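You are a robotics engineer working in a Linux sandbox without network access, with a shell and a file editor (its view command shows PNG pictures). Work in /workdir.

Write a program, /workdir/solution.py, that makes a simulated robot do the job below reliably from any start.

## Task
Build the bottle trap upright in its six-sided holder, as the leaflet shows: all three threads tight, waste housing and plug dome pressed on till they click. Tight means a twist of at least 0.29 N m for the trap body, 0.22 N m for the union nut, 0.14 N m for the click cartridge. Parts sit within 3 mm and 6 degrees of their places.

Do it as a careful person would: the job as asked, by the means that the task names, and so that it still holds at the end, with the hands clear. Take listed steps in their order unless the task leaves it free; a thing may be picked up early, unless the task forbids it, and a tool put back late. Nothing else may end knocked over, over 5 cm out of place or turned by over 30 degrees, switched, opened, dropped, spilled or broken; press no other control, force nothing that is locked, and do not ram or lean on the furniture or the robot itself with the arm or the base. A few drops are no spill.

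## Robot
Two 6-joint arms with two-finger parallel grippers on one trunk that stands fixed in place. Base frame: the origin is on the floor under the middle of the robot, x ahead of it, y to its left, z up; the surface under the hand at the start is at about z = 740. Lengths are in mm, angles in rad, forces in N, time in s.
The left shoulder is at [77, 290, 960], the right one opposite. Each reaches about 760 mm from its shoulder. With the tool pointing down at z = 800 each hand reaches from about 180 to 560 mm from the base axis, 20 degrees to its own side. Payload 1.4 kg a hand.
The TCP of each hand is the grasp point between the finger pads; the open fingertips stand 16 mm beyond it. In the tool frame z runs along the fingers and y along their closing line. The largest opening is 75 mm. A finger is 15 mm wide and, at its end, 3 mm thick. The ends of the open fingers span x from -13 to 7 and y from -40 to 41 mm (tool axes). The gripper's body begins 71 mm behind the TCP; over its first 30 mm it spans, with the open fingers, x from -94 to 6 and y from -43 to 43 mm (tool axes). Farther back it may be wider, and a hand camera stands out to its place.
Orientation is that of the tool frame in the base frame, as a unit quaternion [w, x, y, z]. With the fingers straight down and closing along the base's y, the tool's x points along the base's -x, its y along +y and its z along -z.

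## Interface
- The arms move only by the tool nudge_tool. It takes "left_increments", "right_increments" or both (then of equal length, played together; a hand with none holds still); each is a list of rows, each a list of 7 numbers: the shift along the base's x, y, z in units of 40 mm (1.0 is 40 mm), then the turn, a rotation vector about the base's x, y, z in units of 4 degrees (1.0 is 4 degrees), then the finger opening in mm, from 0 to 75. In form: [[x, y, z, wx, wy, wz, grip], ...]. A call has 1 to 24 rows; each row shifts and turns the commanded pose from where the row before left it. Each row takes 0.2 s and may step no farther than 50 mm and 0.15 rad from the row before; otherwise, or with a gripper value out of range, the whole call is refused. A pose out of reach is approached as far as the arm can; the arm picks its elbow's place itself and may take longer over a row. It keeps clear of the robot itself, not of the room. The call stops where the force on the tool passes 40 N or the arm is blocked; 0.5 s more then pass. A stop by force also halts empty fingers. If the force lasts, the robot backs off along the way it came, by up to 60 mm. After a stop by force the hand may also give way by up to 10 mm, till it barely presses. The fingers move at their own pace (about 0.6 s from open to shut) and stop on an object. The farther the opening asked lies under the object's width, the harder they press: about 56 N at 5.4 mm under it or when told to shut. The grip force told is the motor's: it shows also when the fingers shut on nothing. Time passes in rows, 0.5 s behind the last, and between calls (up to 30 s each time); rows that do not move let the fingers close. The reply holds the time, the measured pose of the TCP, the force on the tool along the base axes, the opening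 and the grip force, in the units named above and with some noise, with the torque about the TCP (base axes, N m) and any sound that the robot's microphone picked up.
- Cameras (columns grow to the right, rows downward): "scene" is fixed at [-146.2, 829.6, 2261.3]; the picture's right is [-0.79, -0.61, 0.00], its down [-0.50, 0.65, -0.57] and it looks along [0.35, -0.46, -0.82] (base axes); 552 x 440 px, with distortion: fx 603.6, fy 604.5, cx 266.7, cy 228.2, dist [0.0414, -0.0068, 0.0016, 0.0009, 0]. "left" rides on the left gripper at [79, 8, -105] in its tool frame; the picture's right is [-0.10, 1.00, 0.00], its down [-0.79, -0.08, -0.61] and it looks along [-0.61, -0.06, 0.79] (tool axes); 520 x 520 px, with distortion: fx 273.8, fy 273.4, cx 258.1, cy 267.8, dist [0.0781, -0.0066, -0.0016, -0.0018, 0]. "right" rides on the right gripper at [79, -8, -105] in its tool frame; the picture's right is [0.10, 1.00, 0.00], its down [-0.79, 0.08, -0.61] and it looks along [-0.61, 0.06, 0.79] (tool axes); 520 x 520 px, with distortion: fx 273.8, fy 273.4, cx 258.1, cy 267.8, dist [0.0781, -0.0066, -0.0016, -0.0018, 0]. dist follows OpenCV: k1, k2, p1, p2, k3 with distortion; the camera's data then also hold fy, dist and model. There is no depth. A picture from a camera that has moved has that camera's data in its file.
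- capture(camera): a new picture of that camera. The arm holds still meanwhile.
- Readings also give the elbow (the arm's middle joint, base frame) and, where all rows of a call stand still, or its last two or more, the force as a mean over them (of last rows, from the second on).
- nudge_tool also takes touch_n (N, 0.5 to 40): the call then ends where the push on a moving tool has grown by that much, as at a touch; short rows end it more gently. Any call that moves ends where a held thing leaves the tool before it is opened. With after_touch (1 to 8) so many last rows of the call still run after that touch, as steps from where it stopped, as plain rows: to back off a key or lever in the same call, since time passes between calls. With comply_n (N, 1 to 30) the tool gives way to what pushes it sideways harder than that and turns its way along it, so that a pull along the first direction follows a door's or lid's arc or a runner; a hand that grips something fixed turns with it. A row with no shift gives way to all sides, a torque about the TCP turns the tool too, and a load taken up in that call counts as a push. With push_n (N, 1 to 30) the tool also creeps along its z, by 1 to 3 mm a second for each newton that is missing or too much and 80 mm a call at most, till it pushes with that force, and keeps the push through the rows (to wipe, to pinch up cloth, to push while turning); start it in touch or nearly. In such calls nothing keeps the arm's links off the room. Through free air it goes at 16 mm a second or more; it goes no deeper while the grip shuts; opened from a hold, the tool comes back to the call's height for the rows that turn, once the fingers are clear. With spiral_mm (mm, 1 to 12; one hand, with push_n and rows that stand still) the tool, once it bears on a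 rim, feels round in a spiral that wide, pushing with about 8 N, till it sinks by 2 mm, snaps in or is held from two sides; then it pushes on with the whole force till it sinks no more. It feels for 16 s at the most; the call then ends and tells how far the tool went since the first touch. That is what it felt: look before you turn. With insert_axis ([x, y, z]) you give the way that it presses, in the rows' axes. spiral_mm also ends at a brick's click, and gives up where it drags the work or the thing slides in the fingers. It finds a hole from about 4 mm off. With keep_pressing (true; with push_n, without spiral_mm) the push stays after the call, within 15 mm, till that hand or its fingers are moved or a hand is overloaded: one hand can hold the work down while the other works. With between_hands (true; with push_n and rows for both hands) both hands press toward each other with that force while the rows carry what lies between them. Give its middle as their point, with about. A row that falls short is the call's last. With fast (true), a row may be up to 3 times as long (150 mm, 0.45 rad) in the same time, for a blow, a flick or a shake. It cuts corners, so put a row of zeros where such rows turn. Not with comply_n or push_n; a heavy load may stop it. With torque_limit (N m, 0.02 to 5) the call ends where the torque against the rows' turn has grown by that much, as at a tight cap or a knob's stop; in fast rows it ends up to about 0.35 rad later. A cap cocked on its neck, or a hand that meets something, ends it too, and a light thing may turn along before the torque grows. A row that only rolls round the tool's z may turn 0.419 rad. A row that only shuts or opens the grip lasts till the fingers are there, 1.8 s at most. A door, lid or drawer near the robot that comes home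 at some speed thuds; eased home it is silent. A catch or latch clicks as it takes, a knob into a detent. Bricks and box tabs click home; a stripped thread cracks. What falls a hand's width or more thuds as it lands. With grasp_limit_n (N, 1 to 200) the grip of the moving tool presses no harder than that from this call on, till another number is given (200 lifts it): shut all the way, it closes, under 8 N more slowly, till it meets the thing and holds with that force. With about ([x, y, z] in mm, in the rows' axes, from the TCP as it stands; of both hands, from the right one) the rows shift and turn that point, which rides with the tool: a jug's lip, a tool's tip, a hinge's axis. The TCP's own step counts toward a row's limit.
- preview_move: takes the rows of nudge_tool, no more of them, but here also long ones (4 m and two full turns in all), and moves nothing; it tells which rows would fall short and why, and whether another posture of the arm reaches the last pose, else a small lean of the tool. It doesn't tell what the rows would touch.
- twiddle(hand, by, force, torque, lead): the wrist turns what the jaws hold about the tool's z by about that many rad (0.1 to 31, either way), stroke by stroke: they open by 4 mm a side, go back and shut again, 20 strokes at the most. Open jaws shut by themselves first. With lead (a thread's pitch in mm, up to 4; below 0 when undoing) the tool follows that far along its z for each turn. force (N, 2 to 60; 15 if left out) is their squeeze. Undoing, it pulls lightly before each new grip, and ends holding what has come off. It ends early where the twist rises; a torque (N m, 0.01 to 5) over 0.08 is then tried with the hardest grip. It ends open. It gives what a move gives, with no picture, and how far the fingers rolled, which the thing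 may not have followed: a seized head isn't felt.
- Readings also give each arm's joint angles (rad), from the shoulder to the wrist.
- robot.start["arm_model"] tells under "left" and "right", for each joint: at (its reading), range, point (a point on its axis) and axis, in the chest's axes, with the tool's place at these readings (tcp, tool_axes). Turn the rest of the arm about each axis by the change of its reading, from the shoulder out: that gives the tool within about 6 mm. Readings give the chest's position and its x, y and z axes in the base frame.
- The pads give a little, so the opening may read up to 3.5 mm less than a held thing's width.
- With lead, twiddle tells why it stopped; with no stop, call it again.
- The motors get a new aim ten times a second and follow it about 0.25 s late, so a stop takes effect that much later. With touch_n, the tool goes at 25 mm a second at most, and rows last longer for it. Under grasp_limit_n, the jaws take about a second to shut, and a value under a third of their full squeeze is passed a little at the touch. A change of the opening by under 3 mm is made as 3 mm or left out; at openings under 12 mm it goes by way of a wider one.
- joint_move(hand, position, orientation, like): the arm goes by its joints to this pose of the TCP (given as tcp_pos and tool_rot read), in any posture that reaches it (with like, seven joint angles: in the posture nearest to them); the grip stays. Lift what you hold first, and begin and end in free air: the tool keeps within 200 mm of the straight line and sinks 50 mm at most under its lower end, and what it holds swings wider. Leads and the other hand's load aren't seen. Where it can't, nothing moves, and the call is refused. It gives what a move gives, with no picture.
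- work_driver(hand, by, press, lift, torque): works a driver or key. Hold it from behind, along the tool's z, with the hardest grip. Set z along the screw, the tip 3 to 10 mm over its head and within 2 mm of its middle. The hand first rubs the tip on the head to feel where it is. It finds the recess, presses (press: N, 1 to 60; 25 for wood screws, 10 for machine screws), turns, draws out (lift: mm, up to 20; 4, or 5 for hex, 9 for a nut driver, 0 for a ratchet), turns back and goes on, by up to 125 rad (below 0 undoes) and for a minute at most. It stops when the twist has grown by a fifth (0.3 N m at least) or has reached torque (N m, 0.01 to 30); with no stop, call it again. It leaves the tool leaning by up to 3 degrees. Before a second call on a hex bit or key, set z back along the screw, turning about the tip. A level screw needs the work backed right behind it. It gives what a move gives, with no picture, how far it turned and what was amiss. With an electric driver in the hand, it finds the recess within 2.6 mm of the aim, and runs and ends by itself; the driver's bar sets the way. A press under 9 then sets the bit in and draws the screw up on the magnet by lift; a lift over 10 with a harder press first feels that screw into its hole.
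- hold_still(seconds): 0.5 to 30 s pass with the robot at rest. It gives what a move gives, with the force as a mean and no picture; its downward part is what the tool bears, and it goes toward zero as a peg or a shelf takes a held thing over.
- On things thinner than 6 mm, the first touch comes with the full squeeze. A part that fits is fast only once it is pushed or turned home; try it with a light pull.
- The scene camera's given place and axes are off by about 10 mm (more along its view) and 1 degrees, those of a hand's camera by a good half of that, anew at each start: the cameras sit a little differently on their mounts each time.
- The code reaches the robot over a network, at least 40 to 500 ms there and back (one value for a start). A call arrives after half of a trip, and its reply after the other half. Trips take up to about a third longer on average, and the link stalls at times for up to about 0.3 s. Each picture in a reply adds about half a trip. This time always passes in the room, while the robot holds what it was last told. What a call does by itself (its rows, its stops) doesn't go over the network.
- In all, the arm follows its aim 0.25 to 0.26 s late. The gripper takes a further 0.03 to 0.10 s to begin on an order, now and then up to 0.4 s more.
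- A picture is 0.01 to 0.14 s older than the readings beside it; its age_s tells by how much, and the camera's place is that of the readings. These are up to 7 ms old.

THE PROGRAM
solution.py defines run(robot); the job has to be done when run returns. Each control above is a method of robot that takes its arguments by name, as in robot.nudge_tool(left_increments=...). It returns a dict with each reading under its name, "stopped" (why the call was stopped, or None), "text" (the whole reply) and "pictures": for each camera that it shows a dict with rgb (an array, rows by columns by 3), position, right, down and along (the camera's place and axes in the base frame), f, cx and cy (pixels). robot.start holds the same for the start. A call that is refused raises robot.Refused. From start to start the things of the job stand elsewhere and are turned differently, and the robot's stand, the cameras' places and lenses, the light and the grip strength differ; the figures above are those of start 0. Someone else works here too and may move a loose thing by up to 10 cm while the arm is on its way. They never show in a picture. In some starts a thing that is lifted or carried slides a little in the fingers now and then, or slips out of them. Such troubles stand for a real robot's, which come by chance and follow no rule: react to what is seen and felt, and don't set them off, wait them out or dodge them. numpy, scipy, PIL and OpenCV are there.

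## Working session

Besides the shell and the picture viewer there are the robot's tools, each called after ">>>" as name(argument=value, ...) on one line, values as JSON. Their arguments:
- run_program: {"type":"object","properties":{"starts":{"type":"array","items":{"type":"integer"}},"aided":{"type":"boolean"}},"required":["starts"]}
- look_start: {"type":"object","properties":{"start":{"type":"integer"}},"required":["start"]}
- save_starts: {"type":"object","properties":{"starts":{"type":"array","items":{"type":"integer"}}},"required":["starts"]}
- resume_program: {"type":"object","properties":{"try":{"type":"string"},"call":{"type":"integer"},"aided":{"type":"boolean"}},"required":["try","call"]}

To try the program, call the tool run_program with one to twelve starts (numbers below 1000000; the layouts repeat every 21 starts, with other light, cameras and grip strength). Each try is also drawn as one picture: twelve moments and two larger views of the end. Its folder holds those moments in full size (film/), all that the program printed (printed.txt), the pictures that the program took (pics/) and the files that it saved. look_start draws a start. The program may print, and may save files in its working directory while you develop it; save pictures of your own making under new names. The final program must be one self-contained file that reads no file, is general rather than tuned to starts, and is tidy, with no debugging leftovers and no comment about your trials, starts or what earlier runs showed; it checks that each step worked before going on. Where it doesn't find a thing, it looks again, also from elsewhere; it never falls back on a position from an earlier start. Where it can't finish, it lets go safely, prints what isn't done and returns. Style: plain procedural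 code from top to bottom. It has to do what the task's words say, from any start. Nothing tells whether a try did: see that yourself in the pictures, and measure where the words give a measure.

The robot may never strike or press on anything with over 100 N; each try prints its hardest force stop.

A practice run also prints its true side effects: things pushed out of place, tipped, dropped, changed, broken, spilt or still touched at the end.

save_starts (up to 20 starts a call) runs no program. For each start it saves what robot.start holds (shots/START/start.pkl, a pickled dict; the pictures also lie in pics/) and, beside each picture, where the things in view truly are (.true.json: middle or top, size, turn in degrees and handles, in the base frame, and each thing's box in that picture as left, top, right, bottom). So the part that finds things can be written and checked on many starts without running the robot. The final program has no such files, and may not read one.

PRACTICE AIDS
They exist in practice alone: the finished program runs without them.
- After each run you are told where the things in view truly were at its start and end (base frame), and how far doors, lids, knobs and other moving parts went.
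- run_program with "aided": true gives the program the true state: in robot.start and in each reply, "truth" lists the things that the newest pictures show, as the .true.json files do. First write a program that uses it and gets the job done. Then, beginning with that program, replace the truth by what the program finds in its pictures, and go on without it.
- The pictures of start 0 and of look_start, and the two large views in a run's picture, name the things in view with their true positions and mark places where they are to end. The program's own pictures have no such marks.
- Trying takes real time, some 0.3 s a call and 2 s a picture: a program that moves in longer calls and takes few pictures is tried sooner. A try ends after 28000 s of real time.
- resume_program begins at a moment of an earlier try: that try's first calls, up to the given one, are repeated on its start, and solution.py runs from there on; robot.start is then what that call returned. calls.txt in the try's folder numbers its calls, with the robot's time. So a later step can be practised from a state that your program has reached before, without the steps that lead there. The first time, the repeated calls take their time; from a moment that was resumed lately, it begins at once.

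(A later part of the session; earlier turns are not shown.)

>>> run_program(starts=[170,171,172,173,174,175,176,177,178,179])

```text
start 170: the program ran to its end; ended at 1627 s after 1068 calls; force stops 0; side effects: none; picture: runs/093_start170/film.png
truly, at the start (base frame, mm): trap cup middle [345.0, 480.0, 769.0], turned 66.0 degrees; cup seal middle [460.0, -67.0, 756.0], turned -90.0 degrees; dip tube middle [500.0, 250.0, 790.0], turned -41.0 degrees; cone washer middle [465.0, -135.0, 758.0], turned -90.0 degrees; basin gasket middle [271.0, -179.0, 744.0], turned 97.0 degrees; waste strainer middle [773.0, -229.0, 751.0], turned -117.0 degrees; trap body middle [365.0, 134.0, 766.0], turned -43.0 degrees; union nut middle [499.0, 351.0, 752.0], turned 89.0 degrees; waste housing middle [709.0, 383.0, 764.0], turned -10.0 degrees; click cartridge middle [545.0, -31.0, 751.0], turned -23.0 degrees; plug dome middle [347.0, -50.0, 751.0], turned -135.0 degrees
truly, at the end (base frame, mm): trap cup middle [521.0, 100.0, 777.0], turned 30.0 degrees; dip tube middle [521.0, 101.0, 874.0], turned -57.0 degrees; basin gasket middle [521.0, 101.0, 956.0], turned 141.0 degrees; waste strainer middle [522.0, 101.0, 952.0], turned -97.0 degrees; trap body middle [521.0, 92.0, 832.0], turned -90.0 degrees; union nut middle [521.0, 100.0, 868.0], turned 63.0 degrees; waste housing middle [521.0, 101.0, 933.0], turned -46.0 degrees; click cartridge middle [521.0, 101.0, 955.0], turned 100.0 degrees; plug dome middle [521.0, 101.0, 987.0], turned -113.0 degrees
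The trap is built.

start 171: the program ran to its end; ended at 1038 s after 535 calls; force stops 0; side effects: bt body on the floor; picture: runs/093_start171/film.png
truly, at the start (base frame, mm): trap cup middle [386.0, -95.0, 769.0], turned 112.0 degrees; cup seal middle [356.0, -299.0, 756.0], turned -138.0 degrees; dip tube middle [588.0, -27.0, 790.0], turned 158.0 degrees; cone washer middle [304.0, -354.0, 758.0], turned -135.0 degrees; basin gasket middle [626.0, -97.0, 744.0], turned -161.0 degrees; waste strainer middle [438.0, -432.0, 751.0], turned 71.0 degrees; trap body middle [686.0, -160.0, 766.0], turned -142.0 degrees; union nut middle [402.0, -204.0, 752.0], turned -18.0 degrees; waste housing middle [711.0, -22.0, 764.0], turned 124.0 degrees; click cartridge middle [501.0, -279.0, 759.0], turned -12.0 degrees; leaflet middle [751.0, -384.0, 873.0], turned -126.0 degrees
truly, at the end (base frame, mm): trap cup middle [509.0, -227.0, 777.0], turned 105.0 degrees; cup seal middle [508.0, -226.0, 794.0], turned -170.0 degrees; dip tube middle [588.0, -27.0, 790.0], turned 158.0 degrees; cone washer middle [304.0, -354.0, 758.0], turned -135.0 degrees; basin gasket middle [626.0, -97.0, 744.0], turned -161.0 degrees; waste strainer middle [438.0, -432.0, 751.0], turned 71.0 degrees; union nut middle [402.0, -204.0, 752.0], turned -18.0 degrees; waste housing middle [711.0, -22.0, 764.0], turned 124.0 degrees; click cartridge middle [396.0, 30.0, 751.0], turned -129.0 degrees; plug dome middle [382.0, -580.0, 751.0], turned 154.0 degrees
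the body slipped out of the fingers: trying again
the body isn't to be found: trying again
the body isn't to be found: trying again
the body isn't to be found: trying again
the body isn't to be found: trying again
Stopped, as the body isn't to be found. Not done: body, tube, washer, nut, housing, gasket, strainer, cartridge, dome

start 172: the program ran to its end; ended at 1454 s after 1098 calls; force stops 0; side effects: none; picture: runs/093_start172/film.png
truly, at the start (base frame, mm): trap cup middle [582.0, 220.0, 769.0], turned -92.0 degrees; cup seal middle [465.0, -67.0, 756.0], turned -90.0 degrees; dip tube middle [535.0, 350.0, 790.0], turned 80.0 degrees; cone washer middle [461.0, -156.0, 758.0], turned -90.0 degrees; basin gasket middle [565.0, -330.0, 744.0], turned -114.0 degrees; waste strainer middle [386.0, 62.0, 751.0], turned -11.0 degrees; trap body middle [376.0, 333.0, 766.0], turned -132.0 degrees; union nut middle [645.0, 116.0, 752.0], turned 27.0 degrees; waste housing middle [482.0, 446.0, 764.0], turned -172.0 degrees; click cartridge middle [638.0, -213.0, 751.0], turned 82.0 degrees; plug dome middle [599.0, -86.0, 751.0], turned -59.0 degrees
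truly, at the end (base frame, mm): trap cup middle [521.0, 100.0, 777.0], turned -90.0 degrees; dip tube middle [521.0, 100.0, 874.0], turned 49.0 degrees; basin gasket middle [521.0, 100.0, 956.0], turned -66.0 degrees; waste strainer middle [520.0, 101.0, 952.0], turned -9.0 degrees; trap body middle [520.0, 91.0, 832.0], turned -93.0 degrees; union nut middle [521.0, 100.0, 868.0], turned 16.0 degrees; waste housing middle [521.0, 100.0, 932.0], turned 148.0 degrees; click cartridge middle [521.0, 100.0, 955.0], turned -152.0 degrees; plug dome middle [521.0, 100.0, 987.0], turned -52.0 degrees
The trap is built.

start 173: the program ran to its end; ended at 1695 s after 1027 calls; force stops 0; side effects: none; picture: runs/093_start173/film.png
truly, at the start (base frame, mm): trap cup middle [475.0, -46.0, 769.0], turned -173.0 degrees; cup seal middle [465.0, -467.0, 756.0], turned -90.0 degrees; dip tube middle [613.0, 56.0, 790.0], turned 111.0 degrees; cone washer middle [461.0, -548.0, 758.0], turned -91.0 degrees; basin gasket middle [496.0, -399.0, 744.0], turned -138.0 degrees; waste strainer middle [606.0, -340.0, 751.0], turned -37.0 degrees; trap body middle [349.0, -246.0, 766.0], turned -126.0 degrees; union nut middle [368.0, -114.0, 752.0], turned -121.0 degrees; waste housing middle [614.0, -137.0, 764.0], turned -87.0 degrees; click cartridge middle [352.0, -328.0, 751.0], turned 168.0 degrees; plug dome middle [600.0, -479.0, 751.0], turned 100.0 degrees
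truly, at the end (base frame, mm): trap cup middle [519.0, -300.0, 777.0], turned 150.0 degrees; cup seal middle [520.0, -300.0, 794.0], turned -18.0 degrees; dip tube middle [520.0, -300.0, 874.0], turned 70.0 degrees; basin gasket middle [521.0, -300.0, 956.0], turned -170.0 degrees; waste strainer middle [520.0, -300.0, 952.0], turned -103.0 degrees; trap body middle [519.0, -308.0, 832.0], turned -91.0 degrees; union nut middle [519.0, -300.0, 868.0], turned -154.0 degrees; waste housing middle [520.0, -300.0, 933.0], turned -106.0 degrees; click cartridge middle [520.0, -300.0, 955.0], turned 138.0 degrees; plug dome middle [520.0, -300.0, 987.0], turned 117.0 degrees
The trap is built.

start 174: the program ran to its end; ended at 1631 s after 1077 calls; force stops 0; side effects: none; picture: runs/093_start174/film.png
truly, at the start (base frame, mm): trap cup middle [423.0, 323.0, 769.0], turned 143.0 degrees; cup seal middle [465.0, -217.0, 756.0], turned -90.0 degrees; dip tube middle [541.0, 202.0, 790.0], turned -17.0 degrees; cone washer middle [465.0, -285.0, 758.0], turned -90.0 degrees; basin gasket middle [306.0, -375.0, 744.0], turned -24.0 degrees; waste strainer middle [486.0, -496.0, 751.0], turned 85.0 degrees; trap body middle [622.0, 280.0, 766.0], turned -111.0 degrees; union nut middle [398.0, -103.0, 752.0], turned -11.0 degrees; waste housing middle [501.0, 125.0, 764.0], turned 10.0 degrees; click cartridge middle [552.0, -179.0, 751.0], turned 142.0 degrees; plug dome middle [656.0, -409.0, 751.0], turned 177.0 degrees
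truly, at the end (base frame, mm): trap cup middle [520.0, -50.0, 777.0], turned 88.0 degrees; dip tube middle [520.0, -50.0, 874.0], turned -48.0 degrees; basin gasket middle [520.0, -50.0, 956.0], turned 73.0 degrees; waste strainer middle [519.0, -50.0, 952.0], turned 134.0 degrees; trap body middle [520.0, -58.0, 832.0], turned -92.0 degrees; union nut middle [520.0, -50.0, 868.0], turned -16.0 degrees; waste housing middle [520.0, -50.0, 933.0], turned -11.0 degrees; click cartridge middle [520.0, -50.0, 955.0], turned -131.0 degrees; plug dome middle [520.0, -50.0, 987.0], turned -138.0 degrees
the gasket slipped out of the fingers: trying again
The trap is built.

start 175: the program ran to its end; ended at 1524 s after 1193 calls; force stops 0; side effects: none; picture: runs/093_start175/film.png
truly, at the start (base frame, mm): trap cup middle [608.0, 56.0, 769.0], turned -25.0 degrees; cup seal middle [465.0, -117.0, 756.0], turned -90.0 degrees; dip tube middle [674.0, 326.0, 790.0], turned -163.0 degrees; cone washer middle [465.0, -185.0, 758.0], turned -90.0 degrees; basin gasket middle [301.0, -336.0, 744.0], turned 102.0 degrees; waste strainer middle [310.0, -229.0, 751.0], turned 171.0 degrees; trap body middle [458.0, 217.0, 766.0], turned 78.0 degrees; union nut middle [655.0, 511.0, 752.0], turned -8.0 degrees; waste housing middle [401.0, 313.0, 764.0], turned -43.0 degrees; click cartridge middle [517.0, -238.0, 753.0], turned 35.0 degrees; plug dome middle [599.0, -217.0, 751.0], turned -65.0 degrees
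truly, at the end (base frame, mm): trap cup middle [521.0, 50.0, 777.0], turned -30.0 degrees; dip tube middle [521.0, 50.0, 874.0], turned 162.0 degrees; basin gasket middle [522.0, 51.0, 956.0], turned -162.0 degrees; waste strainer middle [521.0, 51.0, 952.0], turned -164.0 degrees; trap body middle [521.0, 42.0, 832.0], turned -90.0 degrees; union nut middle [521.0, 50.0, 868.0], turned -53.0 degrees; waste housing middle [521.0, 50.0, 933.0], turned -75.0 degrees; click cartridge middle [521.0, 50.0, 955.0], turned -148.0 degrees; plug dome middle [521.0, 50.0, 987.0], turned -104.0 degrees
the cartridge slipped out of the fingers: trying again
The trap is built.

start 176: the program ran to its end; ended at 1657 s after 1042 calls; force stops 0; side effects: none; picture: runs/093_start176/film.png
truly, at the start (base frame, mm): trap cup middle [455.0, 152.0, 769.0], turned 176.0 degrees; cup seal middle [465.0, -267.0, 756.0], turned -90.0 degrees; dip tube middle [610.0, 33.0, 790.0], turned 149.0 degrees; cone washer middle [465.0, -335.0, 758.0], turned -90.0 degrees; basin gasket middle [626.0, -143.0, 744.0], turned 111.0 degrees; waste strainer middle [579.0, -257.0, 751.0], turned 128.0 degrees; trap body middle [329.0, 227.0, 766.0], turned -176.0 degrees; union nut middle [332.0, -91.0, 752.0], turned 150.0 degrees; waste housing middle [646.0, 179.0, 764.0], turned 34.0 degrees; click cartridge middle [341.0, -212.0, 751.0], turned 105.0 degrees; plug dome middle [376.0, -508.0, 751.0], turned 77.0 degrees
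truly, at the end (base frame, mm): trap cup middle [520.0, -100.0, 777.0], turned 149.0 degrees; dip tube middle [521.0, -100.0, 874.0], turned 143.0 degrees; basin gasket middle [520.0, -100.0, 956.0], turned 97.0 degrees; waste strainer middle [521.0, -100.0, 952.0], turned 148.0 degrees; trap body middle [521.0, -109.0, 832.0], turned -89.0 degrees; union nut middle [520.0, -100.0, 868.0], turned 144.0 degrees; waste housing middle [521.0, -100.0, 933.0], turned -62.0 degrees; click cartridge middle [521.0, -100.0, 955.0], turned -172.0 degrees; plug dome middle [521.0, -100.0, 987.0], turned 129.0 degrees
The trap is built.

start 177: the program ran to its end; ended at 1436 s after 1095 calls; force stops 0; side effects: none; picture: runs/093_start177/film.png
truly, at the start (base frame, mm): trap cup middle [362.0, 163.0, 769.0], turned -175.0 degrees; cup seal middle [470.0, -62.0, 756.0], turned -95.0 degrees; dip tube middle [588.0, 248.0, 790.0], turned -116.0 degrees; cone washer middle [464.0, -142.0, 758.0], turned -94.0 degrees; basin gasket middle [703.0, -251.0, 744.0], turned -15.0 degrees; waste strainer middle [615.0, 162.0, 751.0], turned 172.0 degrees; trap body middle [498.0, 329.0, 766.0], turned 106.0 degrees; union nut middle [389.0, 471.0, 752.0], turned -122.0 degrees; waste housing middle [520.0, 455.0, 764.0], turned 14.0 degrees; click cartridge middle [509.0, 31.0, 759.0], turned 168.0 degrees; plug dome middle [619.0, -26.0, 751.0], turned -5.0 degrees
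truly, at the end (base frame, mm): trap cup middle [520.0, 100.0, 777.0], turned -150.0 degrees; dip tube middle [521.0, 101.0, 874.0], turned -147.0 degrees; basin gasket middle [521.0, 100.0, 956.0], turned 15.0 degrees; waste strainer middle [520.0, 100.0, 952.0], turned 162.0 degrees; trap body middle [521.0, 92.0, 832.0], turned -89.0 degrees; union nut middle [520.0, 100.0, 868.0], turned -176.0 degrees; waste housing middle [521.0, 101.0, 933.0], turned -24.0 degrees; click cartridge middle [521.0, 101.0, 955.0], turned -114.0 degrees; plug dome middle [521.0, 101.0, 987.0], turned -10.0 degrees
The trap is built.

start 178: the program ran to its end; ended at 1663 s after 987 calls; force stops 0; side effects: none; picture: runs/093_start178/film.png
truly, at the start (base frame, mm): trap cup middle [409.0, 144.0, 769.0], turned 0.0 degrees; cup seal middle [465.0, -67.0, 756.0], turned -90.0 degrees; dip tube middle [450.0, 490.0, 790.0], turned 126.0 degrees; cone washer middle [464.0, -146.0, 758.0], turned -94.0 degrees; basin gasket middle [580.0, 222.0, 744.0], turned -67.0 degrees; waste strainer middle [304.0, -155.0, 751.0], turned -145.0 degrees; trap body middle [399.0, 356.0, 766.0], turned -52.0 degrees; union nut middle [480.0, 259.0, 752.0], turned -167.0 degrees; waste housing middle [516.0, 377.0, 764.0], turned 66.0 degrees; click cartridge middle [674.0, -302.0, 751.0], turned 10.0 degrees; plug dome middle [587.0, -36.0, 751.0], turned 156.0 degrees
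truly, at the end (base frame, mm): trap cup middle [521.0, 100.0, 777.0], turned -30.0 degrees; dip tube middle [521.0, 100.0, 874.0], turned 59.0 degrees; basin gasket middle [521.0, 101.0, 956.0], turned -112.0 degrees; waste strainer middle [521.0, 101.0, 952.0], turned -119.0 degrees; trap body middle [521.0, 92.0, 832.0], turned -89.0 degrees; union nut middle [521.0, 100.0, 868.0], turned 168.0 degrees; waste housing middle [521.0, 100.0, 933.0], turned 17.0 degrees; click cartridge middle [521.0, 100.0, 955.0], turned -139.0 degrees; plug dome middle [521.0, 100.0, 987.0], turned 174.0 degrees
The trap is built.

start 179: the program ran to its end; ended at 1813 s after 1164 calls; force stops 0; side effects: none; picture: runs/093_start179/film.png
truly, at the start (base frame, mm): trap cup middle [369.0, 216.0, 769.0], turned 171.0 degrees; cup seal middle [462.0, -67.0, 756.0], turned -90.0 degrees; dip tube middle [387.0, 143.0, 790.0], turned 171.0 degrees; cone washer middle [468.0, -145.0, 758.0], turned -87.0 degrees; basin gasket middle [622.0, 115.0, 744.0], turned -2.0 degrees; waste strainer middle [614.0, -210.0, 751.0], turned 157.0 degrees; trap body middle [478.0, 366.0, 766.0], turned -168.0 degrees; union nut middle [613.0, 220.0, 752.0], turned 40.0 degrees; waste housing middle [652.0, 376.0, 764.0], turned 123.0 degrees; click cartridge middle [342.0, -73.0, 751.0], turned 173.0 degrees; plug dome middle [478.0, -349.0, 751.0], turned -82.0 degrees
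truly, at the end (base frame, mm): trap cup middle [520.0, 100.0, 777.0], turned 149.0 degrees; dip tube middle [521.0, 100.0, 874.0], turned 175.0 degrees; basin gasket middle [521.0, 100.0, 956.0], turned 11.0 degrees; waste strainer middle [521.0, 99.0, 952.0], turned 163.0 degrees; trap body middle [521.0, 91.0, 832.0], turned -88.0 degrees; union nut middle [520.0, 100.0, 868.0], turned 28.0 degrees; waste housing middle [521.0, 100.0, 933.0], turned 101.0 degrees; click cartridge middle [521.0, 100.0, 955.0], turned -143.0 degrees; plug dome middle [521.0, 100.0, 987.0], turned 6.0 degrees
The trap is built.
```

```bash
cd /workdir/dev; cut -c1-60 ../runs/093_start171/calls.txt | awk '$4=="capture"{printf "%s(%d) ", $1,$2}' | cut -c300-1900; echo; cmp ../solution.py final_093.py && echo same
```

```text
80) 98(187) 103(192) 121(210) 124(215) 132(222) 137(225) 147(234) 152(244) 153(244) 156(247) 157(247) 159(249) 160(249) 178(264) 179(264) 184(277) 189(281) 199(291) 204(301) 205(301) 207(304) 208(304) 210(305) 211(306) 213(307) 214(307) 217(311) 218(311) 219(312) 220(312) 224(328) 233(336) 237(340) 253(356) 257(371) 265(378) 274(386) 288(403) 292(415) 297(420) 309(432) 311(435) 313(444) 315(447) 317(448) 319(451) 321(464) 323(467) 326(492) 328(493) 330(496) 332(497) 334(501) 336(503) 338(505) 340(507) 342(510) 344(512) 347(520) 349(524) 351(528) 353(534) 355(538) 357(540) 359(575) 361(577) 363(584) 365(586) 367(588) 369(590) 371(611) 373(613) 375(616) 377(617) 379(620) 381(624) 383(626) 385(628) 387(632) 389(636) 391(639) 393(642) 395(647) 397(652) 399(656) 401(659) 403(693) 405(696) 407(703) 409(705) 411(706) 413(709) 415(722) 417(724) 419(727) 421(728) 423(731) 425(735) 427(739) 429(740) 431(743) 433(745) 435(750) 437(753) 439(758) 441(763) 443(767) 445(770) 447(804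) 449(807) 451(813) 453(815) 455(817) 457(819) 459(842) 461(844) 463(847) 465(848) 467(851) 469(854) 471(857) 473(859) 475(862) 477(866) 479(870) 481(873) 483(878) 485(883) 487(887) 489(890) 491(924) 493(927) 495(934) 497(936) 499(938) 501(941) 503(956) 505(958) 507(961) 509(961) 511(965) 513(967) 515(969) 517(971) 519(974) 521(976) 523(981) 525(984) 527(988) 529(994) 531(998) 533(1000) 

same
```

View /workdir/runs/093_start171/film.png

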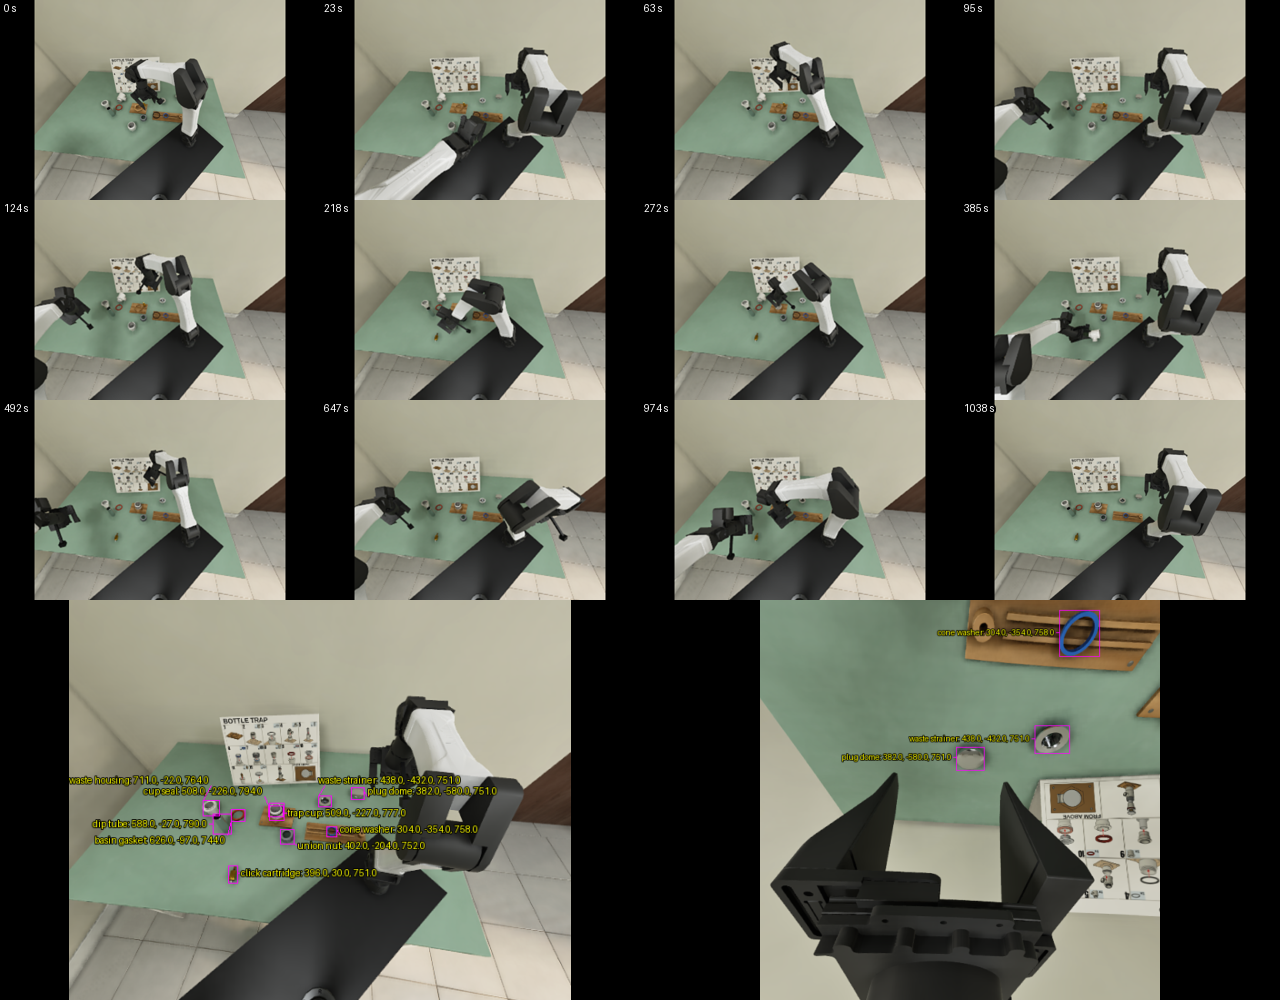

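View /workdir/runs/093_start175/film.png

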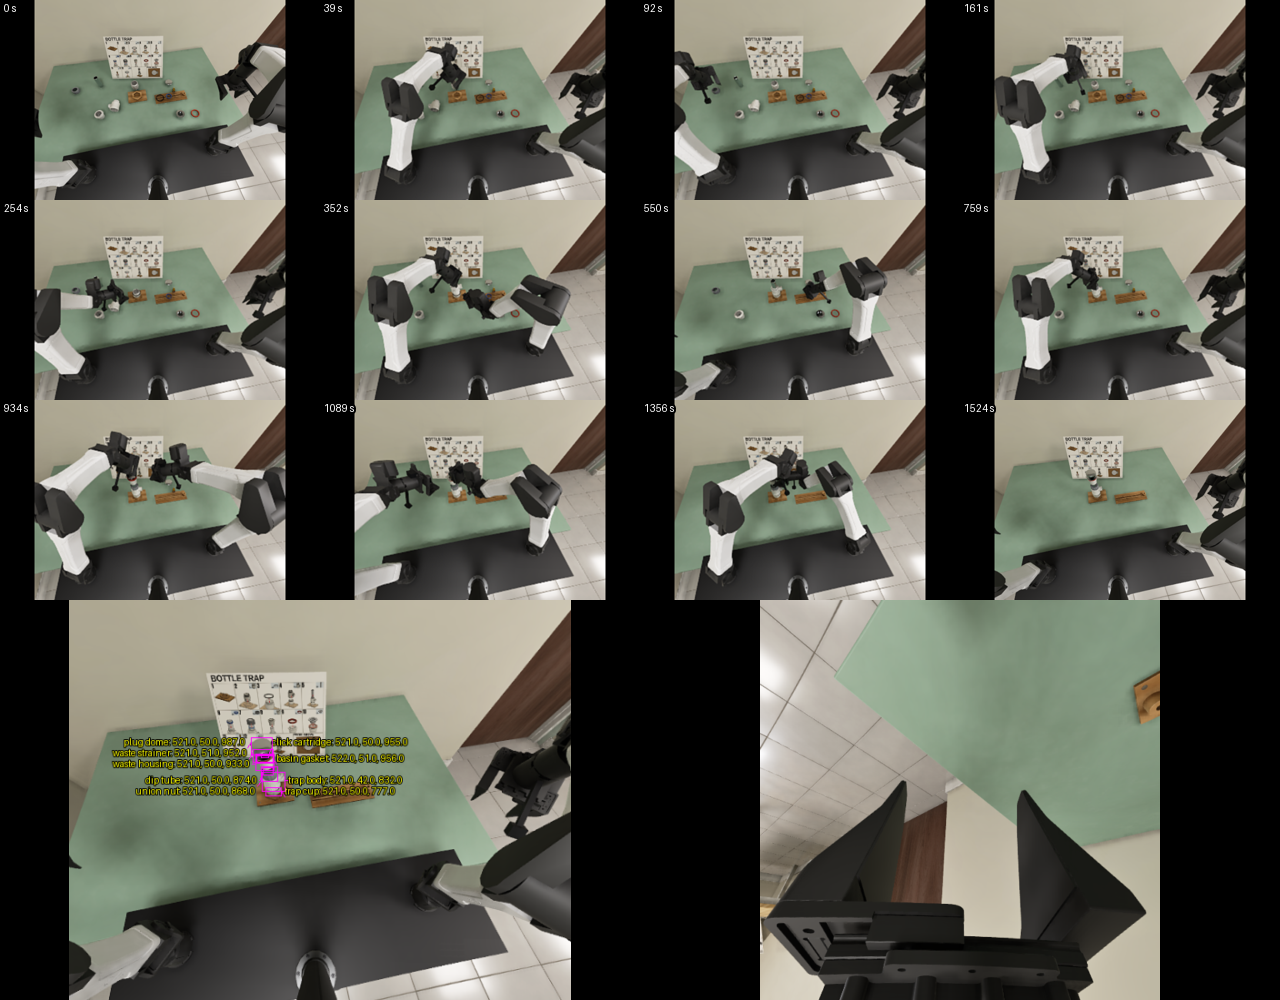

